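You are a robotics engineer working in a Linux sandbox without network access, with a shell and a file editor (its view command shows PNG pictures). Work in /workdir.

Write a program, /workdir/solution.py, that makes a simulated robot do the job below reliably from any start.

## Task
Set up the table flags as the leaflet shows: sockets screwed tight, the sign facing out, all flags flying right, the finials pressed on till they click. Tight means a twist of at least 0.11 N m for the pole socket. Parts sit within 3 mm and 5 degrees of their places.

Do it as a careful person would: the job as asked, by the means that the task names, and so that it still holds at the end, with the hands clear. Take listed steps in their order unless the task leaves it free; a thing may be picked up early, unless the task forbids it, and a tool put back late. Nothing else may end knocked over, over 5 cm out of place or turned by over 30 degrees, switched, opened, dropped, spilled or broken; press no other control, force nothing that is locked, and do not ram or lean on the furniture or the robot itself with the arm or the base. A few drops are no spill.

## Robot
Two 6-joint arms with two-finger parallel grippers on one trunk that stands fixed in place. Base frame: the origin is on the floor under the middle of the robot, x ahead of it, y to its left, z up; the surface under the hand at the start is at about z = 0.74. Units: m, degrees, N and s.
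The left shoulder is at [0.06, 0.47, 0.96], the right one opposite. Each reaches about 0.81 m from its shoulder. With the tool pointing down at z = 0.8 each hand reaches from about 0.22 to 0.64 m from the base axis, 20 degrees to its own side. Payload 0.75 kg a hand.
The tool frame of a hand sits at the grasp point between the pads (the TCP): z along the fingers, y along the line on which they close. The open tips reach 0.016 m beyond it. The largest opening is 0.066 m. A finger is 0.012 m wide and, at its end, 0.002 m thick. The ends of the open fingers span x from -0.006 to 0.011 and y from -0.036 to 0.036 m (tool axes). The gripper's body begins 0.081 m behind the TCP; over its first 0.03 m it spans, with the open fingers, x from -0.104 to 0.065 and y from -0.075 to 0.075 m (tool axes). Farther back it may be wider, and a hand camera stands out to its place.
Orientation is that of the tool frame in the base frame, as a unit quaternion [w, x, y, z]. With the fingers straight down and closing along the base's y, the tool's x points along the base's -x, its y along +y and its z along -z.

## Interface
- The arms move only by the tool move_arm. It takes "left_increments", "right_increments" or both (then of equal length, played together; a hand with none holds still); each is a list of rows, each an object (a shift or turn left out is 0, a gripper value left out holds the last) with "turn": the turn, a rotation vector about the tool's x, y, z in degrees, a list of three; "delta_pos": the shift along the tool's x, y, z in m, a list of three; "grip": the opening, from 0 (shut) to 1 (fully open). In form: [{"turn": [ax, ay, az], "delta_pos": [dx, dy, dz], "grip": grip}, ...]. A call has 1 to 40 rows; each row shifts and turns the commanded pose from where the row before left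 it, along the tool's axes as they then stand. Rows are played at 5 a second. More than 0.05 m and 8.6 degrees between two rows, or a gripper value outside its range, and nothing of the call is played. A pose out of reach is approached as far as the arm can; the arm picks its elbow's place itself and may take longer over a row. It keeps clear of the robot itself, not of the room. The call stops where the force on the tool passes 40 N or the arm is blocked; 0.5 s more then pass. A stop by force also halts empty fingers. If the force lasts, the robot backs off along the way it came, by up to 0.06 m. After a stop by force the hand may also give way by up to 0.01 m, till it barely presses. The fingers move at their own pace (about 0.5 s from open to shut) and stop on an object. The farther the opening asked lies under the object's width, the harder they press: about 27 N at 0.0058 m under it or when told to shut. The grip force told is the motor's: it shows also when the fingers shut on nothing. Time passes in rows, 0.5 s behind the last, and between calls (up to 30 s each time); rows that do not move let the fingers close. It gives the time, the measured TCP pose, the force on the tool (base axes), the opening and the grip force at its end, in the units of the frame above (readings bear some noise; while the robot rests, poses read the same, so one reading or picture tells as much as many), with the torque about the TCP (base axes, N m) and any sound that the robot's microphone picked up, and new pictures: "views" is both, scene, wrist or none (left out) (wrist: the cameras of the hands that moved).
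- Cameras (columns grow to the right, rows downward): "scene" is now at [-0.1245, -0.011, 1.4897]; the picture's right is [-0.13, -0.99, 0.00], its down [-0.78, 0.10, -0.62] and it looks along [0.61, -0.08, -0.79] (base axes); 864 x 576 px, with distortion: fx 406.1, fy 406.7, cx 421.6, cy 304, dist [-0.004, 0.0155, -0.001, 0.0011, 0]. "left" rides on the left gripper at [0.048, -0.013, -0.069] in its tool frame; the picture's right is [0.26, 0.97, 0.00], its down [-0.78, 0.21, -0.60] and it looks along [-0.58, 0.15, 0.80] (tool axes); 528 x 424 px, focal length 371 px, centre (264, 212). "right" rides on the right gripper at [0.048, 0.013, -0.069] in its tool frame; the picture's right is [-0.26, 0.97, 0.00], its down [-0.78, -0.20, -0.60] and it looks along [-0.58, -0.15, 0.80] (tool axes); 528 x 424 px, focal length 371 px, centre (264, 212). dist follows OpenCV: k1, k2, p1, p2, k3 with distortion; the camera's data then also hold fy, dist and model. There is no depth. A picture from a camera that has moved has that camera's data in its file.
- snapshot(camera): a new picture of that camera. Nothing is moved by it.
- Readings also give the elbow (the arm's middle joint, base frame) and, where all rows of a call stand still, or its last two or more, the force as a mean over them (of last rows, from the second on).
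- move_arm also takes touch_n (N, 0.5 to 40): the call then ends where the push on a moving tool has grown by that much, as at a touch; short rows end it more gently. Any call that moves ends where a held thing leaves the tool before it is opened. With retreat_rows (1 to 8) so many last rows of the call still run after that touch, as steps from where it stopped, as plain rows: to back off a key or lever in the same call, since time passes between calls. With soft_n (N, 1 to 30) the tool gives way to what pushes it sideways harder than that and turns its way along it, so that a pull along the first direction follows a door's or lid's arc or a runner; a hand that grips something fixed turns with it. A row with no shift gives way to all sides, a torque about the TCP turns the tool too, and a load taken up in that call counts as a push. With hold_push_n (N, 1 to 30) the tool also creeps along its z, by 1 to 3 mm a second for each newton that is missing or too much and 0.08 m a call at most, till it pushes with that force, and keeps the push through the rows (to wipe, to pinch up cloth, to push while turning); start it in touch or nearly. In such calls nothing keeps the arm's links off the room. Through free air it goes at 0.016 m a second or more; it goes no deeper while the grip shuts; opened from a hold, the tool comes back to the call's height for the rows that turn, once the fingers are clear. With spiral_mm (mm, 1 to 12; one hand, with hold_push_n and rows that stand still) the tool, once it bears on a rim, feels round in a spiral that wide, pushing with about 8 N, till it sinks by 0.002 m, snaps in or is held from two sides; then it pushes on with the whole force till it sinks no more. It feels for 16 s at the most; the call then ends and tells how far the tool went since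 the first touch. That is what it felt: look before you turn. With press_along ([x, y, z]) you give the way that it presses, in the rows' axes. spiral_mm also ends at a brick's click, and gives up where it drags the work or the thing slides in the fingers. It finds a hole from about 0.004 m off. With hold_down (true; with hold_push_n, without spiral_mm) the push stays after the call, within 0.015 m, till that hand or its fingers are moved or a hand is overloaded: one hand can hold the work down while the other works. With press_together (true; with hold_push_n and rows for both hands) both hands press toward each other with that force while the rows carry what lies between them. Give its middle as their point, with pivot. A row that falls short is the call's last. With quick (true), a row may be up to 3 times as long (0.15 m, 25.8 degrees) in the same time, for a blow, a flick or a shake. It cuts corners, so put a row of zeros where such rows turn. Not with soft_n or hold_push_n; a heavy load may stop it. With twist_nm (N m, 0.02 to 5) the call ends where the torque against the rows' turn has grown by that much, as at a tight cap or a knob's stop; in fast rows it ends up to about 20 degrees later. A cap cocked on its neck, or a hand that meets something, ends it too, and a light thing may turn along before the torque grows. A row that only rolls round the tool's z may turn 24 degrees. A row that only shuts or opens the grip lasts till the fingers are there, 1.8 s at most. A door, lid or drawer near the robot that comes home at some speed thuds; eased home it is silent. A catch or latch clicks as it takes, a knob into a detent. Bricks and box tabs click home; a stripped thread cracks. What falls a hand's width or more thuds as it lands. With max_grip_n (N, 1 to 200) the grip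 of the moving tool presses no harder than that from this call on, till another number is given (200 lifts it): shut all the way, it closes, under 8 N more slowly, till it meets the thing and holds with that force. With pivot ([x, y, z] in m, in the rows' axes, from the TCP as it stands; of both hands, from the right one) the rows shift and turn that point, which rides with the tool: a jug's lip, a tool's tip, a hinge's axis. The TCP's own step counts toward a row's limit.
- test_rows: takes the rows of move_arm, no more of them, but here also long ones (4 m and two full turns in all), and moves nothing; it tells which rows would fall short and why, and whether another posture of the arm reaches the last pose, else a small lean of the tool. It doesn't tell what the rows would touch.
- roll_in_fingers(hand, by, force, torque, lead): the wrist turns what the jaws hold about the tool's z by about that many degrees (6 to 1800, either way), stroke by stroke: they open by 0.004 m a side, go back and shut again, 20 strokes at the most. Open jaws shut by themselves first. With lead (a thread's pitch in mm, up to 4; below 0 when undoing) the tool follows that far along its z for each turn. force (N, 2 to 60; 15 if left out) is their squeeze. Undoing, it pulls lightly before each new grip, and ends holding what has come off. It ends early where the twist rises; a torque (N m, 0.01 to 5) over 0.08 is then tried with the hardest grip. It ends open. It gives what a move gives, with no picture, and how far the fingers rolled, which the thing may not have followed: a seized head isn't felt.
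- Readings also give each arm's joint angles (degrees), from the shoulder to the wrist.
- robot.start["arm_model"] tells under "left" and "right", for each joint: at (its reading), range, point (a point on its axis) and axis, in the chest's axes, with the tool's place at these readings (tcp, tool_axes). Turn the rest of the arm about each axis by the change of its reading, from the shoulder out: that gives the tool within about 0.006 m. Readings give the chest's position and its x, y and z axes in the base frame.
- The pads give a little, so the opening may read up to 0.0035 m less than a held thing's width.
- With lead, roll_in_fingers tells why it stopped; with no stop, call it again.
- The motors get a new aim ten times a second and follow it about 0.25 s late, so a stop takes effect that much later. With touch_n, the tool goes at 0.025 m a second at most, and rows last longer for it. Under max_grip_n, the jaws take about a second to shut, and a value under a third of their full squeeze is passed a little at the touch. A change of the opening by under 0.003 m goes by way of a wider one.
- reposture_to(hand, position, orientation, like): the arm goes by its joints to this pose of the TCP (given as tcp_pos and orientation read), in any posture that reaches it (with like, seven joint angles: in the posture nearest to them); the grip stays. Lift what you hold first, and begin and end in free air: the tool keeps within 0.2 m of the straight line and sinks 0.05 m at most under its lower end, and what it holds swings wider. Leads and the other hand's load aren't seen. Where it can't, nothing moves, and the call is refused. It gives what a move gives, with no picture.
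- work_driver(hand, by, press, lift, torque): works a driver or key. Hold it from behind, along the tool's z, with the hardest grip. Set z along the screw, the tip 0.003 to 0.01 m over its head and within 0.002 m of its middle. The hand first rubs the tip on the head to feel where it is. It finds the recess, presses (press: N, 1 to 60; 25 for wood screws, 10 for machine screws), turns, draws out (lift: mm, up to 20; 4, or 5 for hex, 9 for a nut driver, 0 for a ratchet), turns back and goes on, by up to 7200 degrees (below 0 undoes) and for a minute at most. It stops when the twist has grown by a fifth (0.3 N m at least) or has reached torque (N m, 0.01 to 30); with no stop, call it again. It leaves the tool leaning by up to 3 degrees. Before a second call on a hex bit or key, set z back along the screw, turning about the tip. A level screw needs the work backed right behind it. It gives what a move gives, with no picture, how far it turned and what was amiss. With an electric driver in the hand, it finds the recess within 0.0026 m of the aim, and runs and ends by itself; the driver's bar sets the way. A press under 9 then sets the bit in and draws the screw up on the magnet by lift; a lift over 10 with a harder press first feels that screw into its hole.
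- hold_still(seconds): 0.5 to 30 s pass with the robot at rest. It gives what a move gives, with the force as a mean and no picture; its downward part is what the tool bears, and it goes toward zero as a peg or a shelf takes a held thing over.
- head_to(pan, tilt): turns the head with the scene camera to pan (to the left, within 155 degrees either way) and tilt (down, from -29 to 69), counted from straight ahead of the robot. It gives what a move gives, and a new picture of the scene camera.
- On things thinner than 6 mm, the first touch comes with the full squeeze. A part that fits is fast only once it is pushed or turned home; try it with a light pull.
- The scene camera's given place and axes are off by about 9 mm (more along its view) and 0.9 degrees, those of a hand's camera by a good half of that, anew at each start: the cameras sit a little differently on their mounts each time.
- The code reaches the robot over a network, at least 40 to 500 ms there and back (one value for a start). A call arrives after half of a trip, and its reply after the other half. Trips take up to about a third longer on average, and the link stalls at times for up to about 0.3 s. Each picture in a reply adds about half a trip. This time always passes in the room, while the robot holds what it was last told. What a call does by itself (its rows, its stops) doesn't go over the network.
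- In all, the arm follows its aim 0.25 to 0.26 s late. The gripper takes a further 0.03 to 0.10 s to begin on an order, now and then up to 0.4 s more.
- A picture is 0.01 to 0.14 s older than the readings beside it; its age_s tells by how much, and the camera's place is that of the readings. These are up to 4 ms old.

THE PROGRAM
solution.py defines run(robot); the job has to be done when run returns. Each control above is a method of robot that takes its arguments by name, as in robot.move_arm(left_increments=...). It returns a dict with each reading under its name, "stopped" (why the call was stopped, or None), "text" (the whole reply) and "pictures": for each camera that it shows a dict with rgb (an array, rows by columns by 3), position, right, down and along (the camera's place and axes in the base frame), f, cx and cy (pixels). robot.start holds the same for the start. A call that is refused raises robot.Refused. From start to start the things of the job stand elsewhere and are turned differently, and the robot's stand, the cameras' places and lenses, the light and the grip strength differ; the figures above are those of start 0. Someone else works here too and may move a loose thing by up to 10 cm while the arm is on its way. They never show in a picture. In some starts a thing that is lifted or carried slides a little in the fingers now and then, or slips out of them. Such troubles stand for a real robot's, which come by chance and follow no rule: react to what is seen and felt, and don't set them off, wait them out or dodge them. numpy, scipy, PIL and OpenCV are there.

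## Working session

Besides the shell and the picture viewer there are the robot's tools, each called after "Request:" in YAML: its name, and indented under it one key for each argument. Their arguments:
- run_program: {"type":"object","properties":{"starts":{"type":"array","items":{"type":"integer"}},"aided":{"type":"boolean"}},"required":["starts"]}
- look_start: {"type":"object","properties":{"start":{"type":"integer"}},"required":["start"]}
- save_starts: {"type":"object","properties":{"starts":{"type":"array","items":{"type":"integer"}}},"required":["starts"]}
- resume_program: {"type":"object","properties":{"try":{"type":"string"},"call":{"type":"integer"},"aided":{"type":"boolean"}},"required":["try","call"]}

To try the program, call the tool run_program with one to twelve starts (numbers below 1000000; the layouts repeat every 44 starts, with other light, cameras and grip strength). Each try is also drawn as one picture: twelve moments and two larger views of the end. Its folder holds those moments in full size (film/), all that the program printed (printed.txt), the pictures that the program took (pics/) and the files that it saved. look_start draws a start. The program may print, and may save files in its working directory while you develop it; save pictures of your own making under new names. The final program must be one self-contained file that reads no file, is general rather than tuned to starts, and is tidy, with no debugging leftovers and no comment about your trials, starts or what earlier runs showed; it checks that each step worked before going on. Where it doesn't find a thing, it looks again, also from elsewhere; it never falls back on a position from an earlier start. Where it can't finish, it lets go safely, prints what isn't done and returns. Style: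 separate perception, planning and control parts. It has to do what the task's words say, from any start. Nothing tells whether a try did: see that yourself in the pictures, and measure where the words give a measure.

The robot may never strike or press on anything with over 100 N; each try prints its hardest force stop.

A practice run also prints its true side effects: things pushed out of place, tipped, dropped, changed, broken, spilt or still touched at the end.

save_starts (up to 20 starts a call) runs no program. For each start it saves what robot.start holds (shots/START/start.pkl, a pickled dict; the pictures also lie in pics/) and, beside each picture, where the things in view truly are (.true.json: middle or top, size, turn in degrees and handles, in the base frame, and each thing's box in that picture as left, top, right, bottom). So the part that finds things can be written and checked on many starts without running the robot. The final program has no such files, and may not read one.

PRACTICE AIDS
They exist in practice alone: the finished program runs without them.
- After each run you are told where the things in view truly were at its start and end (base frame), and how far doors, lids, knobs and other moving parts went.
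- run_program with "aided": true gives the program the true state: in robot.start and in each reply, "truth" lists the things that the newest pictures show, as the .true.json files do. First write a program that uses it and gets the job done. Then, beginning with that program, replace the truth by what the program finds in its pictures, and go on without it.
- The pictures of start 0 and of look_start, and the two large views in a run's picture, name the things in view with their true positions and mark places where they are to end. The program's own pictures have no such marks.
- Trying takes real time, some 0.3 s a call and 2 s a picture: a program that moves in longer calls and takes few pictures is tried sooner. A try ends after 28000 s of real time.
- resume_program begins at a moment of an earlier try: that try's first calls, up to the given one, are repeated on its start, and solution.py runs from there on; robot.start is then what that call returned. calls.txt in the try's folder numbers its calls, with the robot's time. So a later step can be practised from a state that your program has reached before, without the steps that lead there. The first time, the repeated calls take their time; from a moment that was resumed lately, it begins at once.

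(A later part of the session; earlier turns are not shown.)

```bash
WIDTH = {'socket': 0.0184, 'finial': 0.0166, 'pole': 0.008, 'flag': 0.014, 'sign': 0.004}
LEAST_SUPPORT = {'socket': 0.55, 'finial': 0.55, 'pole': 0.35, 'flag': 0.35, 'sign': 0.35}


def look_at(hands, spot, slope):
    """Has the hand that can do it best take a picture of a spot: (hand, view)."""
    options = [(*viewpoint(hand.space(FULL_OPENING, ignore=[hand.other]), hand.mount, spot, slope), hand) for hand in hands]
    _, tool, hand = min(options, key=lambda option: option[0])
    if tool is None:
        raise Setback('no hand can get a close look')
    hand.other.go_home()
    hand.travel(tool, FULL_OPENING)
    return hand, hand.look()


def close_on(hand, part, tool, doubt):
    """Goes to a tool pose on a part, following the part with the camera, and shuts the fingers on it."""
    on_part, where = inverse(part.pose) @ tool, part.pose
    middle = pose(carry(on_part, PAD))
    hand.travel(backed(tool), OPENING[part.kind])
    for distance, share in ((0.018, 1.0), (0.0, 0.1)):
        fit = hand.find(hand.look(), part.kind, where, seen_from(middle, doubt * share))
        if not fit.good or fit.support < LEAST_SUPPORT[part.kind]:
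            raise Lost(f'the {part.kind} is not where it was')
        where = part.pose = fit.pose
        hand.slide(backed(where @ on_part, distance))
    hand.settle(where @ on_part)
    hand.grip(0)
    log('    opening', mm(hand.opening), hand.reply[hand.side + '_finger_force'])  #dev
    on_cloth = part.kind == 'flag' and middle[1, 3] < -0.03
    if abs(hand.opening + 0.0014 - (0.002 if on_cloth else WIDTH[part.kind])) > 0.0022:
        raise Lost(f'the fingers missed the {part.kind}')
    hand.load, hand.load_width, hand.in_hand = part, hand.opening, inverse(hand.tool) @ where


def take(hand, part, hold, giver=None):
    """Grips a part as planned, and lifts it or has the giver let go of it."""
    space = hand.space(OPENING[part.kind], ignore=[part] if giver else [part, hand.other])
    tool = visit(space, part.kind, part.pose, 0.0 if giver else LIFT, hold.in_hand)[1]
    if tool is None:
        raise Setback(f'the {hand.side} hand cannot reach the {part.kind}')
    if giver:
        close_on(hand, part, tool, spread(3.5, 2.0))
        let_go(giver)
    else:
        hand.other.go_home()
        close_on(hand, part, tool, resting_doubt(part.pose, 4, 2, 1.5, 0.4 if part.upright else 3))
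        hand.slide(shifted(hand.tool, LIFT * UP), step=0.006)
    if not hand.look().load_fit.good and hand.load_width < 0.002:
        hand.load = None
        raise Lost(f'the {part.kind} did not come along')


def let_go(hand):
    """Opens the fingers and draws them back."""
    part, hand.load = hand.load, None
    hand.grip(OPENING[part.kind])
    hand.slide(backed(hand.tool))


def hover(hand, where, rise):
    """Brings the load to rise above a pose. Gives the tool's pose for the load at that pose."""
    kind = hand.load.kind
    _, tool, raised = visit(hand.space(OPENING[kind], ignore=[hand.other]), kind, where, rise, hand.in_hand)
    if tool is None:
        raise Setback(f'the {hand.side} hand cannot bring the {kind} to its place')
    hand.other.go_home()
    hand.travel(raised)
    hand.look()
    return tool


def aligned(hand, where):
    """The tool's pose that has the load at this pose; all but the sign keep their own heading."""
    held = hand.held
    if hand.load.kind != 'sign':
        where = pose(where[:3, 3], turn_between(held[:3, 2], where[:3, 2]) @ held[:3, :3])
    return where @ inverse(hand.in_hand)


def sink(hand, mouth, depth, force):
    """Lowers the load into a mouth till it stops under a push of force, or snaps in. Gives how deep it went."""
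    foot, push, hand.heard_snap = hand.in_hand[:3, 3], 0.0, False
    level = aligned(hand, mouth)
    for _ in range(40):
        reached = mouth[2, 3] - hand.held[2, 3]
        stride = 0.004 if reached < 0.005 else max(0.004, min(0.025, depth - reached - 0.002))
        hand.nudge(shifted(level, -(reached + stride) * mouth[:3, 2]), foot, push, free=reached + stride < -0.002)
        gained = mouth[2, 3] - hand.held[2, 3] - reached
        log('      sink', push, mm(hand.held[:3, 3] - mouth[:3, 3]), hand.force)  #dev
        if gained < 0.001 and push >= force or reached + gained > depth + 0.006 or hand.heard_snap:
            break
        if gained < 0.001 or gained > 0.003:
            push = np.clip(push + (force / 2 if gained < 0.001 else -force / 2), 0, force)
    reached = mouth[2, 3] - hand.held[2, 3]
    hand.follow([hand.q], free=False)
    return reached


def set_down(hand, station):
    """Stands the load on the board and lets go of it."""
    part = hand.load
    hover(hand, station, 0.015)
    hand.settle(aligned(hand, shifted(station, 0.006 * UP)), hand.in_hand[:3, 3])
    sink(hand, station, 0.004, 1.0)
    part.pose = pose(np.r_[hand.held[:2, 3], station[2, 3]])
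    let_go(hand)


def hand_over(giver, station, seat, rise):
    """Passes the load to the other hand in the air, in a grasp that serves at the seat."""
    part, taker = giver.load, giver.other
    hover(giver, station, 0.0)
    opening = OPENING[part.kind]
    fits = grasp_costs(taker.space(opening, ignore=[part, giver]), part.kind, FITTING_GRASPS[part.kind], seat, rise)
    space = taker.space(opening, ignore=[part], also=[giver.spheres(backed(giver.tool))])
    hold = best_grasp(space, part.kind, fits, part.pose, 0.0)[1]
    if hold is None:
        raise Setback(f'the {taker.side} hand cannot take the {part.kind} over')
    take(taker, part, hold, giver)


def fetch(hands, part, seat, rise):
    """Gets a part into a hand that can bring it to its seat, and gives that hand."""
    for _ in range(3):
        way = plan_carry(hands, part, seat, rise)
        if way.hand is None:
            raise Setback(f'neither hand can bring the {part.kind} to its place')
        log('plan', part.kind, '%.1f' % way.cost, way.hand.side, way.station is not None and mm(way.station[:3, 3]))  #dev
        if way.hand.load is not part:
            take(way.hand, part, way.hold)
        if way.station is None:
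            return way.hand
        if part.kind not in SET_DOWN:
            hand_over(way.hand, way.station, seat, rise)
            return way.hand.other
        set_down(way.hand, way.station)
    raise Setback(f'the {part.kind} could not be passed on')


# ---- fitting one part into another ----

@dataclass
class Joint:
    """How deep a part goes over or into its bearer, how hard it is pushed, and how well it must be aimed."""
    depth: float
    force: float
    tolerance: float
    angle: float = 1.5 * DEG
    watched: bool = True


JOINTS = {'socket': Joint(0.007, 2, 0.0010, watched=False), 'sign': Joint(0.007, 3, 0.0006, 0.5 * DEG),
          'pole': Joint(0.027, 3, 0.0007), 'flag': Joint(HEIGHT['mast'], 3, 0.0007), 'finial': Joint(0.0074, 5, 0.0007)}
BEARER_DOUBT = {'socket': spread(np.array([1.5, 1.5, 0.5]), 0.5), 'pole': spread(np.array([1.5, 1.5, 0.7]), 0.9),
                'mast': spread(np.array([2, 2, 0.7]), np.array([1, 1, 2.5]))}


def mouth_of(kind, where):
    top = carry(where, HEIGHT[kind] * UP)
    return pose(top, where[:3, :3] if kind == 'slot' else turn_between(UP, where[:3, 2]))


class Aim:
    """Where a hand must take its load's foot to meet the top of a bearer, as pictures of both have shown it."""

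    def __init__(self, hand, bearer):
        self.hand, self.bearer, self.watcher = hand, bearer, None
        self.pose, self.doubt = mouth_of(bearer.kind, bearer.pose), spread(2.5, 0.8)

    @property
    def miss(self):
        """The load's pose as seen from the mouth."""
        return to_twist(inverse(self.pose) @ self.hand.held)

    def post_watcher(self, tools):
        """Brings the other hand's camera to the side, clear of this hand at the given poses."""
        hand, other = self.hand, self.hand.other
        space = other.space(FULL_OPENING, also=[hand.spheres(tool) for tool in tools])
        sight = self.bearer.top - carry(hand.tool, hand.mount[:3, 3])
        tool = viewpoint(space, other.mount, self.bearer.top, 18 * DEG, across=sight)[1]
        if tool is not None:
            other.travel(tool, FULL_OPENING)
            self.watcher = other

    def find_bearer(self, hand, view):
        """The bearer in a picture. What belongs to the plinth is as well known as the hand's place."""
        kind, where = self.bearer.kind, self.bearer.pose
        if kind in BEARER_DOUBT:
            return hand.find(view, kind, where, BEARER_DOUBT[kind])
        return replace(view.fit, pose=where, covariance=seen_from(inverse(where) @ hand.tool, view.doubt))

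    def take_in(self, load, bearer):
        """Takes in the fits of the load and of the bearer, both from one picture."""
        if not (load.good and bearer.good):
            return
        believed = self.hand.held
        seen = self.pose @ inverse(mouth_of(self.bearer.kind, bearer.pose)) @ load.pose
        frame = inverse(pose(load.pose[:3, 3]))
        noise = (seen_from(frame @ load.pose, load.covariance) + seen_from(frame @ bearer.pose, bearer.covariance)
                 + spread(0.15, 0.2))
        keyed = self.bearer.kind == 'slot'
        swing = to_twist(believed @ inverse(seen))[3:] if keyed else np.cross(seen[:3, 2], believed[:3, 2])
        gain = self.doubt @ np.linalg.inv(self.doubt + noise)
        step = gain @ np.r_[believed[:3, 3] - seen[:3, 3], swing]
        self.pose = pose(self.pose[:3, 3] + step[:3], turn(step[3:] * [1, 1, keyed]) @ self.pose[:3, :3])
        self.doubt = self.doubt - gain @ self.doubt
        log('    aim step', mm(step[:3]), dg(step[3:]), 'miss', mm(self.miss[:3]), dg(self.miss[3:]), 'sd', mm(np.sqrt(np.diag(self.doubt))[:3]))  #dev

    def observe(self):
        hand, watcher = self.hand, self.watcher
        before = hand.held
        view = hand.look()
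        self.pose = hand.held @ inverse(before) @ self.pose
        shift, swing = gap(before, hand.held)
        self.doubt = self.doubt + spread(0.6 + shift / MM, 0.3 + swing / DEG)
        self.take_in(replace(view.load_fit, pose=hand.held), self.find_bearer(hand, view))
        if watcher:
            view = watcher.look()
            bearer = self.find_bearer(watcher, view.behind([hand.load]))
            guess = mouth_of(self.bearer.kind, bearer.pose) @ inverse(self.pose) @ hand.held
            self.take_in(watcher.find(view, hand.load.kind, guess, spread(2.0, 1.0)), bearer)

    def line_up(self, joint):
        """Brings the load's foot just over the mouth, till the pictures show it there."""
        hand = self.hand
        for count in range(5):
            height = 0.003 if self.miss[2] < 0.009 or count else 0.007
            goal = aligned(hand, shifted(self.pose, height * UP))
            hand.settle(goal, hand.in_hand[:3, 3], 0.8 * joint.tolerance, joint.angle, rounds=6)
            self.observe()
            askew = gap(hand.tool, aligned(hand, self.pose))[1]
            if np.hypot(*self.miss[:2]) < joint.tolerance and askew < 1.5 * joint.angle and self.miss[2] < 0.006:
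                return


def is_home(aim, joint, reached):
    """Whether a load that sank so far has gone all the way."""
    kind = aim.hand.load.kind
    if kind == 'finial':
        return aim.hand.heard_snap
    if kind == 'sign':
        aim.observe()
        return aim.miss[2] + 0.06 * abs(aim.miss[3]) < -0.002
    return reached > 0.9 * joint.depth - 0.0022


def mate(hand, bearer, seat):
    """Puts the load over or into its bearer, and keeps hold of it."""
    kind = hand.load.kind
    joint = JOINTS[kind]
    seated = hover(hand, seat, joint.depth + 0.012)
    aim = Aim(hand, bearer)
    if joint.watched:
        aim.post_watcher([seated, backed(seated)])
    aim.observe()
    for _ in range(5):
        aim.line_up(joint)
        reached = sink(hand, aim.pose, joint.depth, joint.force)
        log('    depth', mm(reached))  #dev
        if is_home(aim, joint, reached):
            return
        hand.slide(shifted(hand.tool, (max(reached, 0) + 0.005) * UP), step=0.006, free=False)
        aim.observe()
    raise Setback(f'the {kind} does not go onto the {bearer.kind}')


def swing_flag(hand):
    """Turns the held flag round its pole till it flies to the right."""
    for _ in range(3):
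        error = yaw_of(hand.held)
        if abs(error) < 1.0 * DEG:
            return
        count = int(abs(error) / (4 * DEG)) + 1
        flags = [hand.held @ pose(rotation=turn_z(-error * k / count)) for k in range(1, count + 1)]
        hand.follow(hand.postures([flag @ inverse(hand.in_hand) for flag in flags]), free=False)
        hand.look()


# ---- screwing ----

THREAD_TURN, THREAD_LENGTH = 1080 * DEG, 0.003
SNUG_TWIST, TIGHT_TWIST = 0.08, 0.13


class Screwing:
    """Turns a socket down its stud, stroke by stroke."""

    def __init__(self, socket, stud):
        self.socket, self.stud, self.turned = socket, stud, 0.0

    def tool_at(self, heading):
        self.socket.pose = pose(self.stud + max(0, 1 - self.turned / THREAD_TURN) * THREAD_LENGTH * UP)
        return pose(self.socket.foot, turn_z(heading)) @ inverse(self.arc.hold.in_hand)

    def heading(self):
        return self.arc.outward + yaw_of(pose(rotation=turn_z(-self.arc.outward)) @ self.arc.hand.tool)

    def sweep(self, goal, step, **options):
        hand, start = self.arc.hand, self.heading()
        headings = np.linspace(start, goal, int(abs(goal - start) / step) + 2)[1:]
        return hand.follow(hand.postures([self.tool_at(heading) for heading in headings]), **options)

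    def stroke(self, first, last, step, twist):
        """One grip and turn. True if the twist rose to the given limit."""
        hand = self.arc.hand
        self.sweep(first, 7.5 * DEG)
        hand.settle(self.tool_at(first), tolerance=0.0007)
        start = self.heading()
        hand.grip(0)
        if abs(hand.opening + 0.0014 - WIDTH['socket']) > 0.003:
            raise Setback('the fingers missed the socket')
        self.sweep(last, step, twist_nm=twist, free=False)
        stopped = hand.reply['stopped']
        self.turned += start - self.heading()
        log('stroke', dg([start - self.arc.outward, self.heading() - self.arc.outward]), 'total', dg(self.turned), stopped, mm((self.tool_at(self.heading()) - hand.tool)[:3, 3]), hand.reply[hand.side + '_ft_torque'][2], peek(hand, self.stud))  #dev
        hand.grip(0.028)
        hand.anchor()
        return bool(stopped)

    def tighten(self, hands):
        arc = self.arc = max((widest_arc(hand, self.socket) for hand in hands), key=lambda arc: arc.merit)
        if arc.hand is None:
            raise Setback('neither hand can turn the socket')
        hand = arc.hand
        middle = np.clip(arc.outward, arc.low + 10 * DEG, arc.high - 10 * DEG)
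        log('arc', hand.side, dg([arc.low - arc.outward, arc.high - arc.outward]), dg(angle_between(arc.hold.in_hand[:3, 2], -UP)))  #dev
        hand.other.go_home()
        hand.travel(backed(self.tool_at(middle)), 0.030)
        for distance in (0.018, 0.0):
            hand.look()
            hand.slide(backed(self.tool_at(middle), distance))
        hand.look()
        while self.turned < THREAD_TURN - 80 * DEG:
            half = min(arc.high - arc.low, THREAD_TURN - 60 * DEG - self.turned) / 2
            centre = np.clip(middle, arc.low + half, arc.high - half)
            if self.stroke(centre + half, centre - half, 6 * DEG, SNUG_TWIST) and self.turned > THREAD_TURN / 2:
                break
        first, last, stops = min(middle + 16 * DEG, arc.high), max(middle - 16 * DEG, arc.low), 0
        while stops < 3 and self.turned < THREAD_TURN + 360 * DEG:
            stops = stops + 1 if self.stroke(first, last, 2 * DEG, TIGHT_TWIST) else 0
        hand.slide(backed(hand.tool))
        for each in hands:
            each.calibration.loosen()
        hand.look()
        if stops < 3:
            raise Setback('the socket does not get tight')
E
cat > dev/p6_job.py <<'E'


# ======================================================================================
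# The job
# ======================================================================================

PLACES = ('right', 'middle', 'left')
FLAG_COLOURS = ('purple', 'orange', 'teal')
KIT = ([('pole', 'brass')] * 3 + [('flag', colour) for colour in FLAG_COLOURS] + [('sign', 'red')]
       + [('socket', 'brass')] * 3 + [('finial', 'brass')] * 3)
HEAD_POSES = ((0, 52), (18, 58), (-18, 58), (0, 44))
LOOKOUTS = [np.array([x, y, BOARD_Z]) for x, y in product((0.1, -0.1), (0.25, 0.0, -0.25))]
POLE_LEAN = 2 * DEG
TRIES = 5


class Job:
    """Keeps track of the parts, and takes the leaflet's steps in their order."""

    def __init__(self, robot):
        self.robot, self.hands, self.fitted = robot, [], {}
        self.parts = [Part('pole', pose(cup)) for cup in CUPS]
        self.chosen = None

    # ---- finding things ----

    def overviews(self):
        """Pictures of the board from one head pose after the other, each with the board's pose."""
        for pan, tilt in HEAD_POSES:
            view = View(self.robot.head_to(pan=pan, tilt=tilt)['pictures']['scene'])
            board = find_board(view)
            if board is not None:
                yield view, board

    def views(self):
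        """Pictures to search for parts in: the head's first, then the hands'."""
        for hand in self.hands:
            hand.go_home()
        yield from (view for view, _ in self.overviews())
        for spot in LOOKOUTS:
            yield look_at(self.hands, spot, 70 * DEG)[1]

    def take_stock(self, view):
        """Replaces what is known of the loose parts by what a picture shows."""
        survey = Survey(view)
        found = [part for part in self.parts if part.fitted]
        found += [pole for pole in (Part('pole', pose(cup)) for cup in CUPS) if survey.shows(pole) > 0.25]
        for part in found:
            survey.explain(part.solids())
        for kind, colour in KIT:
            if sum((part.kind, part.colour) == (kind, colour) for part in found) < KIT.count((kind, colour)):
                where = survey.search(kind, colour)
                if where is not None:
                    found.append(Part(kind, where, colour))
                    survey.explain(found[-1].solids())
        self.parts[:] = found
        log_stock(self, view)  #dev

    def choose(self, kind, colour):
        """Finds a loose part of this kind; those farthest right go first, as the places do."""
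        for view in self.views():
            self.take_stock(view)
            loose = [part for part in self.parts if (part.kind, part.colour) == (kind, colour) and not part.fitted]
            for part in sorted(loose, key=lambda part: part.foot[1]):
                if kind not in SET_DOWN or self.inspect(part):
                    return part
        raise Setback(f'no {kind} is to be found')

    def inspect(self, part):
        """Has a close look at how a small part stands or lies. False if it isn't there."""
        middle = (part.foot + part.top) / 2
        _, view = look_at(self.hands, middle, 50 * DEG)
        fit = identify(view, part.kind, middle)
        log_identify(self, view, part, fit)  #dev
        if fit.support < LEAST_SUPPORT[part.kind]:
            return False
        part.pose = fit.pose
        if part.upright:
            part.pose = pose(np.r_[part.foot[:2], surface_z(part.foot)])
        return True

    # ---- the steps ----

    def prepare(self):
        """Finds the board, and learns where the cameras sit and how the arms bend."""
        board = next((board for _, board in self.overviews()), None)
        if board is None:
            raise Setback('the board is not to be found')
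        if not self.hands:
            left, right = self.hands = [Hand(self.robot, side, inverse(board), self.parts) for side in ('left', 'right')]
            left.other, right.other = right, left
        for hand in self.hands:
            hand.anchor()
            hand.slide(shifted(hand.tool, max(0, hand.home[2, 3] - hand.tool[2, 3]) * UP), step=0.03)
        self.take_stock(next(self.views()))
        for hand, stud in zip(self.hands, (STUDS[2], STUDS[0])):
            hand.find_mount()
            for tool in calibration_poses(hand, stud):
                hand.travel(tool)
                hand.look(with_board=True)
            hand.go_home()

    def install(self, kind, colour, bearer, place):
        """Fits a part of the kit onto its bearer, and checks that it stays there."""
        joint = JOINTS[kind]
        seat = mouth_of(bearer.kind, bearer.pose) @ pose(-joint.depth * UP)
        part = self.chosen = self.chosen or self.choose(kind, colour)
        hand = fetch(self.hands, part, seat, joint.depth + 0.012)
        mate(hand, bearer, seat)
        if kind == 'flag':
            swing_flag(hand)
        let_go(hand)
        if kind == 'socket':
            part.pose = seat
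        fit = hand.find(hand.look(), kind, part.pose, spread(2, 1.5))
        offset = to_twist(inverse(seat) @ fit.pose)
        log('  seated', kind, mm(offset[:3]), dg(offset[3:]))  #dev
        if not fit.good:
            raise Lost(f'the {kind} did not stay on the {bearer.kind}')
        if kind != 'finial' and offset[2] + (0.06 * abs(offset[3]) if kind == 'sign' else 0) > max(0.004, joint.depth / 4):
            part.pose = fit.pose
            raise Setback(f'the {kind} is not all the way down')
        part.pose, part.fitted = seat, True
        self.fitted[kind, place], self.chosen = part, None

    def fit_socket(self, place):
        self.install('socket', 'brass', Part('stud', pose(STUDS[place])), place)

    def fit_sign(self):
        self.install('sign', 'red', Part('slot', pose(SLOT)), 1)

    def fit_pole(self, place):
        self.install('pole', 'brass', self.fitted['socket', place], place)

    def fit_flag(self, place):
        pole = self.fitted['pole', place]
        self.install('flag', FLAG_COLOURS[place], pole, place)
        pole.pose = pose(pole.foot, turn([POLE_LEAN, 0, 0]))
        self.fitted['flag', place].pose = pole.pose @ pose(COLLAR * UP)

    def fit_finial(self, place):
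        self.install('finial', 'brass', Part('mast', self.fitted['flag', place].pose), place)

    def trim_flag(self, place):
        """Checks from above that a flag flies to the right, and turns it if it doesn't."""
        flag = self.fitted['flag', place]
        for _ in range(4):
            hand, view = look_at(self.hands, carry(flag.pose, [0, -0.05, 0.07]), 65 * DEG)
            fit = hand.find(view, 'flag', flag.pose, spread(2, np.array([1, 1, 12])))
            log('  flag yaw', dg(yaw_of(fit.pose)))  #dev
            if not fit.good:
                raise Setback('the flag is not to be seen')
            flag.pose = flag.pose @ pose(rotation=turn_z(yaw_of(fit.pose) - yaw_of(flag.pose)))
            if abs(yaw_of(flag.pose)) < 2.5 * DEG:
                return
            hand, tool = plan_swing(self.hands, flag)
            hand.other.go_home()
            upright = flag.pose @ pose(rotation=turn_z(-yaw_of(flag.pose)))
            close_on(hand, flag, tool, spread(2, 1.5))
            swing_flag(hand)
            let_go(hand)
            flag.pose = upright
        raise Setback('the flag does not stay turned')

    def steps(self):
        """What is to be done, in order: (name, action)."""
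        yield 'finding the board', self.prepare
        for place, name in enumerate(PLACES):
            yield f'putting the {name} socket on', partial(self.fit_socket, place)
            yield f'screwing the {name} socket tight', partial(self.tighten_socket, place)
        yield 'putting the sign in', self.fit_sign
        for words, action in (('putting the {} pole in', self.fit_pole), ('putting the {} flag on', self.fit_flag),
                              ('pressing the {} finial on', self.fit_finial), ('setting the {} flag right', self.trim_flag)):
            for place, name in enumerate(PLACES):
                yield words.format(name), partial(action, place)

    def tighten_socket(self, place):
        self.screwing.setdefault(place, Screwing(self.fitted['socket', place], STUDS[place])).tighten(self.hands)

    # ---- when something goes wrong ----

    def recover(self, setback):
        """Frees the empty hands and takes them out of the way."""
        if isinstance(setback, Lost) and not any(hand.load for hand in self.hands):
            self.chosen = None
        for hand in self.hands:
            with suppress(Setback):
                if not hand.load and gap(hand.tool, hand.home)[0] > 0.03:
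                    hand.grip(max(hand.opening, 0.030))
                    hand.slide(backed(hand.tool, 0.03))
            with suppress(Setback):
                if not hand.load:
                    hand.go_home()

    def attempt(self, name, action):
        for _ in range(TRIES):
            log('STEP', name, self.robot.calls, self.robot.last['time_s'])  #dev
            try:
                action()
                return True
            except Setback as setback:
                print(f'{name}: {setback}')
                log('SETBACK', setback)  #dev
                self.recover(setback)
        return False

    def finish(self):
        """Lays down whatever is still held, and takes the hands clear."""
        for hand in self.hands:
            if hand.load:
                with suppress(Setback):
                    lay_down(hand)
        self.recover(None)


def run(robot):
    job = Job(robot)
    steps = list(job.steps())
    while steps and job.attempt(*steps[0]):
        steps.pop(0)
    job.finish()
    print('Not done: ' + '; '.join(name for name, _ in steps) if steps else 'The table flags are set up.')
E
python3 - <<'E'
def sub(f,a,b,n=1):
    s=open(f).read(); assert a in s,(f,a); open(f,'w').write(s.replace(a,b,n))
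sub('dev/p6_job.py',"        self.chosen = None\n\n","        self.chosen, self.screwing = None, {}\n\n")
sub('dev/p0_geometry.py',"from functools import cached_property","from functools import cached_property, partial")
sub('dev/p0_geometry.py',"from copy import copy","from contextlib import suppress\nfrom copy import copy")
g='dev/p3z_grasps.py'
sub(g,'''@dataclass
class Arc:''','''def outward(hand, spot):
    """The heading from a hand's shoulder to a spot."""
    away = spot - carry(hand.calibration.base, hand.linkage.shoulder)
    return np.arctan2(away[1], away[0])


def calibration_poses(hand, spot):
    """Two unlike tool poses from which the plinth is in view."""
    sign = hand.linkage.sign
    for lean, height, swing in ((15, 0.13, 0.0), (30, 0.08, 0.5 * sign)):
        choices = ([pose(spot + [-back, -sign * back, height], grip_axes(outward(hand, spot) + swing, (lean + more) * DEG))]
                   for back in (0.03, 0.06, 0.1) for more in (0, 15))
        run = hand.space().easiest(choices, keep=0.015)[1]
        if run:
            yield run[0]


@dataclass
class Arc:''')
sub(g,'''    away = socket.foot - carry(hand.calibration.base, hand.linkage.shoulder)
    outward = np.arctan2(away[1], away[0])
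    headings = outward + np.arange(-100, 101, 5) * DEG
''','''    away = outward(hand, socket.foot)
    headings = away + np.arange(-100, 101, 5) * DEG
''')
sub(g,"run[0], run[-1], outward)","run[0], run[-1], away)")
sub(g,'''    """The easiest way to bring a part to a seat that it goes down into from rise above."""
    kind, best = part.kind, Carry()
    spaces = {hand: hand.space(OPENING[kind], ignore=[part, hand.other]) for hand in hands}
    fits = {hand: grasp_costs(spaces[hand], kind, FITTING_GRASPS[kind], seat, rise) for hand in hands}
    for hand in hands:
        cost, hold, _ = best_grasp(spaces[hand], kind, fits[hand], part.pose, LIFT)
        best = min(best, Carry(cost, hand, hold), key=lambda way: way.cost)
''','''    """The easiest way to bring a part, loose or held, to a seat that it goes down into from rise above."""
    kind, best = part.kind, Carry()
    holder = next((hand for hand in hands if hand.load is part), None)
    spaces = {hand: hand.space(OPENING[kind], ignore=[part, hand.other]) for hand in hands}
    fits = {hand: grasp_costs(spaces[hand], kind, FITTING_GRASPS[kind], seat, rise) for hand in hands}
    if holder and np.isfinite(visit(spaces[holder], kind, seat, rise, holder.in_hand)[0]) and not on_cloth(kind, holder.in_hand):
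        return Carry(0.0, holder)
    for hand in [] if holder else hands:
        cost, hold, _ = best_grasp(spaces[hand], kind, fits[hand], part.pose, LIFT)
        best = min(best, Carry(cost, hand, hold), key=lambda way: way.cost)
''')
sub(g,'''        picks = grasp_costs(spaces[giver], kind, PASSING_GRASPS[kind], part.pose, LIFT)
''','''        if holder:
            picks = {Grasp(holder.in_hand, 0.0): 0.0} if giver is holder else {}
        else:
            picks = grasp_costs(spaces[giver], kind, PASSING_GRASPS[kind], part.pose, LIFT)
''')
sub(g,'''def tool_poses(''','''def on_cloth(kind, in_hand):
    return kind == 'flag' and carry(inverse(in_hand), PAD)[1] < -0.03


def tool_poses(''')
sub(g,"if abs(tool[2, 1]) < 0.09]","if abs(tool[2, 1]) < 0.09 or kind not in ROUND]")
sub(g,"station, tool), key=","station), key=")
sub(g,"    tool: np.ndarray = None\n","")
s=open(g).read()+'''

def plan_swing(hands, flag):
    """The hand and tool pose with which a flag on its pole is best turned to fly to the right."""
    best = np.inf, None, None
    upright = flag.pose @ pose(rotation=turn_z(-yaw_of(flag.pose)))
    for hand in hands:
        space = hand.space(OPENING['flag'], ignore=[flag, hand.other])
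        costs = grasp_costs(space, 'flag', FITTING_GRASPS['flag'], upright, 0.0)
        cost, _, tool = best_grasp(space, 'flag', costs, flag.pose, 0.0)
        best = min(best, (cost, hand, tool), key=lambda entry: entry[0])
    return best[1:]
'''
open(g,'w').write(s)
k='dev/p5_skills.py'
sub(k,'''    on_cloth = part.kind == 'flag' and middle[1, 3] < -0.03
    if abs(hand.opening + 0.0014 - (0.002 if on_cloth else WIDTH[part.kind])) > 0.0022:''','''    if abs(hand.opening + 0.0014 - (0.002 if on_cloth(part.kind, inverse(on_part)) else WIDTH[part.kind])) > 0.0022:''')
sub(k,'''def hand_over(''','''def lay_down(hand):
    """Leaves the load on a free spot of the board."""
    part = hand.load
    space = hand.space(OPENING[part.kind], ignore=[hand.other])
    spots = [pose([x, y, BOARD_Z]) for x, y in product((-0.12, -0.06, -0.02), np.arange(-0.2, 0.31, 0.05))]
    spots = [spot for spot in spots if cdist(carry_beads(spot, BEADS[part.kind])[:, :3], space.obstacles[:, :3]).min() > 0.03]
    if spots:
        set_down(hand, min(spots, key=lambda spot: visit(space, part.kind, spot, 0.015, hand.in_hand)[0]))


def hand_over(''')
E
cat > dev/xbase.py <<'E'
SAVE = False
_look = Hand.look
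def look(h, with_board=False):
    t0 = h.tool; v = _look(h, with_board); e = to_twist(inverse(t0) @ h.tool)
    s = f'{h.side[0]} look {_N[0] + 1} c{h.robot.calls} sup {v.fit.support:.2f}/{v.fit.points} inn {mm(e[:3])} {dg(np.linalg.norm(e[3:]))}'
    items = [(h.landmarks(with_board), inverse(v.pose), (255, 0, 0))]
    cov = v.covers
    if h.load:
        f = v.load_fit; c = centre(h.load)
        s += f' held {f.support:.2f}/{f.points} pad {mm(carry(inverse(h.in_hand), PAD))} c {mm(c)} tilt {dg(angle_between(h.load.axis, UP))} T {truth_near(h.robot, h.load.kind, c)}'
        v.covers = cov[:8]
        items.append(([SHAPES[h.load.kind]], inverse(h.mount) @ h.in_hand, (0, 255, 0)))
    log(s); show(v, items, h.load.kind if h.load else ''); v.covers = cov; v.items = items
    return v
Hand.look = look
_find = Hand.find
def overlay(h, v, kind, f):
    if SAVE: pickle.dump(dict(rgb=v.rgb, focal=v.focal, centre=v.centre, pose=v.pose, covers=[c.points for c in v.covers], kind=kind, fit=f.pose), open(f'dbg/{_N[0]:03d}_{kind}.pkl', 'wb'))
    _N[0] -= 1; cov = v.covers; v.covers = cov[:8]
    v.items.append(([SHAPES[kind]], inverse(v.pose) @ f.pose, (0, 255, 255)))
    show(v, v.items, h.load.kind if h and h.load else ''); v.covers = cov
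def find(h, v, kind, guess, doubt):
    f = _find(h, v, kind, guess, doubt); p = Part(kind, f.pose); c = centre(p)
    log(f'    find {kind} {f.support:.2f}/{f.points} moved {mm(f.pose[:3, 3] - guess[:3, 3])} c {mm(c)} tilt {dg(angle_between(p.axis, UP))} T {truth_near(h.robot, kind.replace("mast", "flag"), c)}')
    overlay(h, v, kind, f)
    return f
Hand.find = find
_mount = Hand.find_mount
def find_mount(h):
    f = _mount(h); log(h.side, 'mount %.2f' % f.support, mm(f.pose[:3, 3])); return f
Hand.find_mount = find_mount
def centre(p): return carry(p.pose, [0, -0.0525 if p.kind in ('flag', 'mast') else 0, HEIGHT[p.kind.replace('mast', 'flag')] / 2])
def plinth(robot):
    t = [t for t in getattr(robot, 'truth', []) if t['name'] == 'flag plinth']
    return t and (mm(t[0]['centre'] - robot.B)[:2], t[0]['yaw'])
def peek(h, stud):
    if not PEEK: return ''
    h.robot.snapshot(camera=h.side); return truth_near(h.robot, 'socket', stud), plinth(h.robot)
PEEK = False
def log_stock(job, view):
    out = []
    for p in job.parts:
        if p.fitted: continue
        c = centre(p); t = [t for t in getattr(job.robot, 'truth', []) if NAMES.get(t['name']) == p.kind]
        e = min([np.linalg.norm((t['centre'] - job.robot.B - c)[:2]) for t in t], default=-.001)
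        out.append('%s%s%.0f' % (p.kind[:2], '' if p.upright else 'L', e * 1000))
    log('stock', ' '.join(out), 'plinth', plinth(job.robot))
    show(view, [([p.solids() for p in job.parts], inverse(view.pose), (0, 255, 255))], 'scene')
def log_identify(job, view, part, f):
    p = Part(part.kind, f.pose); c = centre(p)
    log(f'    identify {p.kind} {f.support:.2f}/{f.points} c {mm(c)} tilt {dg(angle_between(p.axis, UP))} T {truth_near(job.robot, p.kind, c)}')
    overlay(None, view, p.kind, f)
def spy(robot):
    robot = Spy(robot); T = robot.start.get('truth'); robot.B = np.zeros(3)
    if T: robot.B = np.array([t for t in T if t['name'] == 'flag board'][0]['centre']) * [1, 1, 0]
    return robot
class _P(pickle.Pickler):
    def persistent_id(self, o):
        if isinstance(o, Spy): return 'ROBOT'
        if isinstance(o, dict) and 'text' in o and 'stopped' in o: return 'REPLY'
        return o.__name__ if isinstance(o, type) and o.__name__ in globals() and o.__module__ == Hand.__module__ else None
def save_job(job, k):
    with open(f'ck_{k}_{job.robot.calls}.pkl', 'wb') as f: _P(f).dump((job.robot.calls, job.robot.B, k, job))
def load_job(path, robot):
    robot = Spy(robot)
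    class U(pickle.Unpickler):
        def persistent_load(self, n): return robot if n == 'ROBOT' else robot.start if n == 'REPLY' else globals()[n]
    robot.calls, robot.B, k, job = U(open('/workdir/runs/' + path, 'rb')).load()
    return job, k
def do_steps(job, which):
    steps = list(job.steps())
    for k in which:
        if k: save_job(job, k)
        if not job.attempt(*steps[k]): print('FAILED', steps[k][0]); break
    job.finish(); log('END', job.robot.calls, job.robot.last['time_s'])
E
cat > dev/x10.py <<'E'
PEEK = True
def run(robot):
    do_steps(Job(spy(robot)), [0, 1, 2, 7])
E
./build.sh dev/xbase.py dev/x10.py && python3 -m pyflakes solution.py 2>/dev/null | head; python3 - <<'E'
import sys; sys.path.insert(0,'/workdir')
from mont import mont
from PIL import Image
import json
ims=[]
for n in (1,5,8,14,23,37):
    T=json.load(open(f'/workdir/shots/{n}/pics/000_scene.true.json'))['things']
    b=[t for t in T if t['name']=='flag plinth'][0]['box']
    ims.append(Image.open(f'/workdir/shots/{n}/pics/000_scene.png').crop((b[0]-40,b[1]-160,b[0]+200,b[1]+90)))
mont(ims,'/workdir/v/a.png',3,2.0)
E
```

```text
(no output)
```

View /workdir/v/a.png

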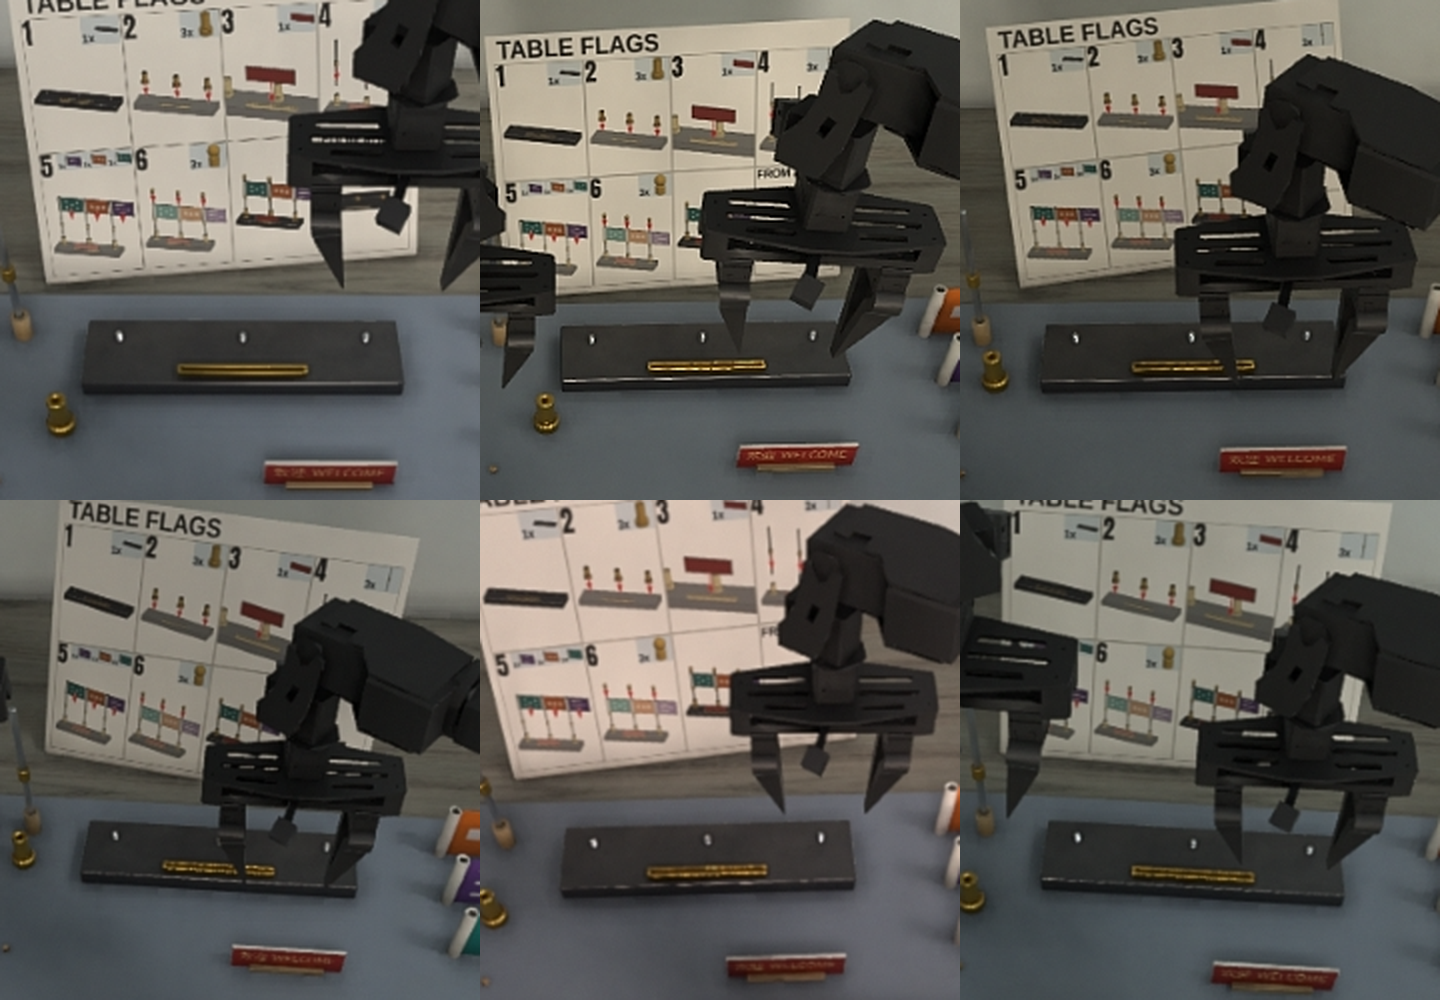

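Request:
run_program:
  starts: [6,8,11,16]
  aided: true

```text
start 6: the program ran to its end; ended at 744 s after 572 calls; force stops 0; side effects: none; picture: runs/026_start6/film.png
truly, at the start (base frame, m): flag pole middle [0.588, 0.18, 0.839], turned -90.0 degrees; teal flag middle [0.438, -0.367, 0.784], turned -90.0 degrees; flag pole middle [0.588, 0.242, 0.839], turned -90.0 degrees; orange flag middle [0.588, -0.368, 0.784], turned -90.0 degrees; flag pole middle [0.588, 0.304, 0.839], turned -90.0 degrees; purple flag middle [0.513, -0.368, 0.784], turned -90.0 degrees; welcome sign middle [0.403, -0.13, 0.766], turned -90.0 degrees; pole socket middle [0.461, 0.188, 0.77], turned 39.0 degrees; ball finial middle [0.33, 0.169, 0.763], turned 132.0 degrees; pole socket middle [0.503, 0.263, 0.77], turned 42.0 degrees; ball finial middle [0.443, 0.232, 0.763], turned -23.0 degrees; pole socket middle [0.519, 0.317, 0.77], turned -113.0 degrees; ball finial middle [0.434, 0.29, 0.763], turned 32.0 degrees; flag board middle [0.488, -0.05, 0.759], turned -90.0 degrees; flag plinth middle [0.548, -0.05, 0.765], turned -90.0 degrees
truly, at the end (base frame, m): flag pole middle [0.588, 0.18, 0.839], turned -90.0 degrees; teal flag middle [0.438, -0.367, 0.784], turned -90.0 degrees; flag pole middle [0.588, 0.242, 0.839], turned -90.0 degrees; orange flag middle [0.588, -0.367, 0.784], turned -90.0 degrees; flag pole middle [0.588, 0.304, 0.839], turned -90.0 degrees; purple flag middle [0.513, -0.367, 0.784], turned -90.0 degrees; welcome sign middle [0.519, -0.049, 0.788], turned -90.0 degrees; pole socket middle [0.563, -0.175, 0.792], turned -10.0 degrees; ball finial middle [0.33, 0.169, 0.763], turned 132.0 degrees; pole socket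 middle [0.503, 0.263, 0.77], turned 42.0 degrees; ball finial middle [0.443, 0.232, 0.763], turned -23.0 degrees; pole socket middle [0.519, 0.317, 0.77], turned -113.0 degrees; ball finial middle [0.434, 0.29, 0.763], turned 32.0 degrees
putting the sign in: the sign is not all the way down
putting the sign in: the sign is not all the way down
putting the sign in: the sign does not go onto the slot

start 8: the program ran to its end; ended at 922 s after 646 calls; force stops 0; side effects: none; picture: runs/026_start8/film.png
truly, at the start (base frame, m): flag pole middle [0.638, 0.18, 0.839], turned -90.0 degrees; teal flag middle [0.488, -0.367, 0.784], turned -90.0 degrees; flag pole middle [0.638, 0.242, 0.839], turned -90.0 degrees; orange flag middle [0.638, -0.368, 0.784], turned -90.0 degrees; flag pole middle [0.638, 0.304, 0.839], turned -90.0 degrees; purple flag middle [0.563, -0.368, 0.784], turned -90.0 degrees; welcome sign middle [0.453, -0.13, 0.766], turned -90.0 degrees; pole socket middle [0.572, 0.159, 0.77], turned 84.0 degrees; ball finial middle [0.404, 0.183, 0.763], turned 113.0 degrees; pole socket middle [0.512, 0.234, 0.77], turned -36.0 degrees; ball finial middle [0.414, 0.267, 0.763], turned -156.0 degrees; pole socket middle [0.563, 0.285, 0.77], turned -105.0 degrees; ball finial middle [0.485, 0.373, 0.751], turned 17.0 degrees; flag board middle [0.538, -0.05, 0.759], turned -90.0 degrees; flag plinth middle [0.598, -0.05, 0.765], turned -90.0 degrees
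truly, at the end (base frame, m): flag pole middle [0.639, 0.18, 0.839], turned -90.0 degrees; teal flag middle [0.489, -0.367, 0.784], turned -90.0 degrees; flag pole middle [0.639, 0.242, 0.839], turned -90.0 degrees; orange flag middle [0.639, -0.367, 0.784], turned -90.0 degrees; flag pole middle [0.639, 0.304, 0.839], turned -90.0 degrees; purple flag middle [0.564, -0.367, 0.784], turned -90.0 degrees; welcome sign middle [0.571, -0.05, 0.788], turned -90.0 degrees; pole socket middle [0.615, -0.174, 0.792], turned -11.0 degrees; ball finial middle [0.405, 0.183, 0.763], turned 113.0 degrees; pole socket middle [0.513, 0.234, 0.77], turned -36.0 degrees; ball finial middle [0.415, 0.267, 0.763], turned -156.0 degrees; pole socket middle [0.564, 0.285, 0.77], turned -104.0 degrees; ball finial middle [0.486, 0.374, 0.751], turned 18.0 degrees
putting the right socket on: the socket does not go onto the stud
putting the right socket on: the socket does not go onto the stud
putting the right socket on: the socket does not go onto the stud
putting the right socket on: the socket does not go onto the stud
screwing the right socket tight: the fingers missed the socket

start 11: the program ran to its end; ended at 955 s after 759 calls; force stops 0; side effects: none; picture: runs/026_start11/film.png
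truly, at the start (base frame, m): flag pole middle [0.538, 0.08, 0.839], turned -90.0 degrees; teal flag middle [0.388, -0.467, 0.784], turned -90.0 degrees; flag pole middle [0.538, 0.142, 0.839], turned -90.0 degrees; orange flag middle [0.538, -0.467, 0.784], turned -90.0 degrees; flag pole middle [0.538, 0.204, 0.839], turned -90.0 degrees; purple flag middle [0.463, -0.467, 0.784], turned -90.0 degrees; welcome sign middle [0.353, -0.23, 0.766], turned -90.0 degrees; pole socket middle [0.491, 0.113, 0.77], turned -32.0 degrees; ball finial middle [0.422, 0.064, 0.763], turned -79.0 degrees; pole socket middle [0.497, 0.168, 0.77], turned -126.0 degrees; ball finial middle [0.412, 0.128, 0.763], turned 92.0 degrees; pole socket middle [0.537, 0.256, 0.77], turned 94.0 degrees; ball finial middle [0.518, 0.325, 0.754], turned -179.0 degrees; flag board middle [0.438, -0.15, 0.759], turned -90.0 degrees; flag plinth middle [0.498, -0.15, 0.765], turned -90.0 degrees
truly, at the end (base frame, m): flag pole middle [0.538, 0.08, 0.839], turned -90.0 degrees; teal flag middle [0.388, -0.467, 0.784], turned -90.0 degrees; flag pole middle [0.538, 0.142, 0.839], turned -90.0 degrees; orange flag middle [0.538, -0.467, 0.784], turned -90.0 degrees; flag pole middle [0.538, 0.204, 0.839], turned -90.0 degrees; purple flag middle [0.463, -0.467, 0.784], turned -90.0 degrees; welcome sign middle [0.322, 0.004, 0.766], turned -90.0 degrees; pole socket middle [0.511, -0.275, 0.792], turned -13.0 degrees; ball finial middle [0.422, 0.064, 0.763], turned -79.0 degrees; pole socket middle [0.497, 0.168, 0.77], turned -126.0 degrees; ball finial middle [0.412, 0.128, 0.763], turned 92.0 degrees; pole socket middle [0.537, 0.256, 0.77], turned 94.0 degrees; ball finial middle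 [0.518, 0.325, 0.754], turned -179.0 degrees; flag board middle [0.438, -0.15, 0.759], turned -90.0 degrees
putting the sign in: the sign does not go onto the slot
putting the sign in: the sign does not go onto the slot
putting the sign in: the sign does not go onto the slot
putting the sign in: the sign does not go onto the slot
putting the sign in: the sign does not go onto the slot
FAILED putting the sign in

start 16: the program ran to its end; ended at 464 s after 385 calls; force stops 0; side effects: none; picture: runs/026_start16/film.png
truly, at the start (base frame, m): flag pole middle [0.538, 0.08, 0.839], turned -90.0 degrees; teal flag middle [0.388, -0.467, 0.784], turned -90.0 degrees; flag pole middle [0.538, 0.142, 0.839], turned -90.0 degrees; orange flag middle [0.538, -0.468, 0.784], turned -90.0 degrees; flag pole middle [0.538, 0.204, 0.839], turned -90.0 degrees; purple flag middle [0.463, -0.467, 0.784], turned -90.0 degrees; welcome sign middle [0.353, -0.23, 0.766], turned -90.0 degrees; pole socket middle [0.436, 0.052, 0.77], turned -113.0 degrees; ball finial middle [0.295, 0.072, 0.763], turned -25.0 degrees; pole socket middle [0.471, 0.148, 0.77], turned 21.0 degrees; ball finial middle [0.297, 0.159, 0.763], turned 138.0 degrees; pole socket middle [0.455, 0.304, 0.752], turned -7.0 degrees; ball finial middle [0.369, 0.179, 0.763], turned 163.0 degrees; flag board middle [0.438, -0.15, 0.759], turned -90.0 degrees; flag plinth middle [0.498, -0.15, 0.765], turned -90.0 degrees
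truly, at the end (base frame, m): flag pole middle [0.538, 0.08, 0.839], turned -90.0 degrees; teal flag middle [0.388, -0.467, 0.784], turned -90.0 degrees; flag pole middle [0.538, 0.142, 0.839], turned -90.0 degrees; orange flag middle [0.538, -0.467, 0.784], turned -90.0 degrees; flag pole middle [0.539, 0.204, 0.839], turned -90.0 degrees; purple flag middle [0.463, -0.467, 0.784], turned -90.0 degrees; welcome sign middle [0.353, -0.23, 0.766], turned -90.0 degrees; pole socket middle [0.428, 0.102, 0.77], turned -74.0 degrees; ball finial middle [0.295, 0.072, 0.763], turned -25.0 degrees; pole socket middle [0.471, 0.148, 0.77], turned 21.0 degrees; ball finial middle [0.297, 0.159, 0.763], turned 138.0 degrees; pole socket middle [0.455, 0.304, 0.752], turned -7.0 degrees; ball finial middle [0.369, 0.179, 0.763], turned 163.0 degrees; flag board middle [0.438, -0.15, 0.759], turned -90.0 degrees
putting the right socket on: the socket does not go onto the stud
putting the right socket on: the socket does not go onto the stud
putting the right socket on: the socket does not go onto the stud
putting the right socket on: the socket does not go onto the stud
putting the right socket on: the socket does not go onto the stud
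FAILED putting the right socket on
```

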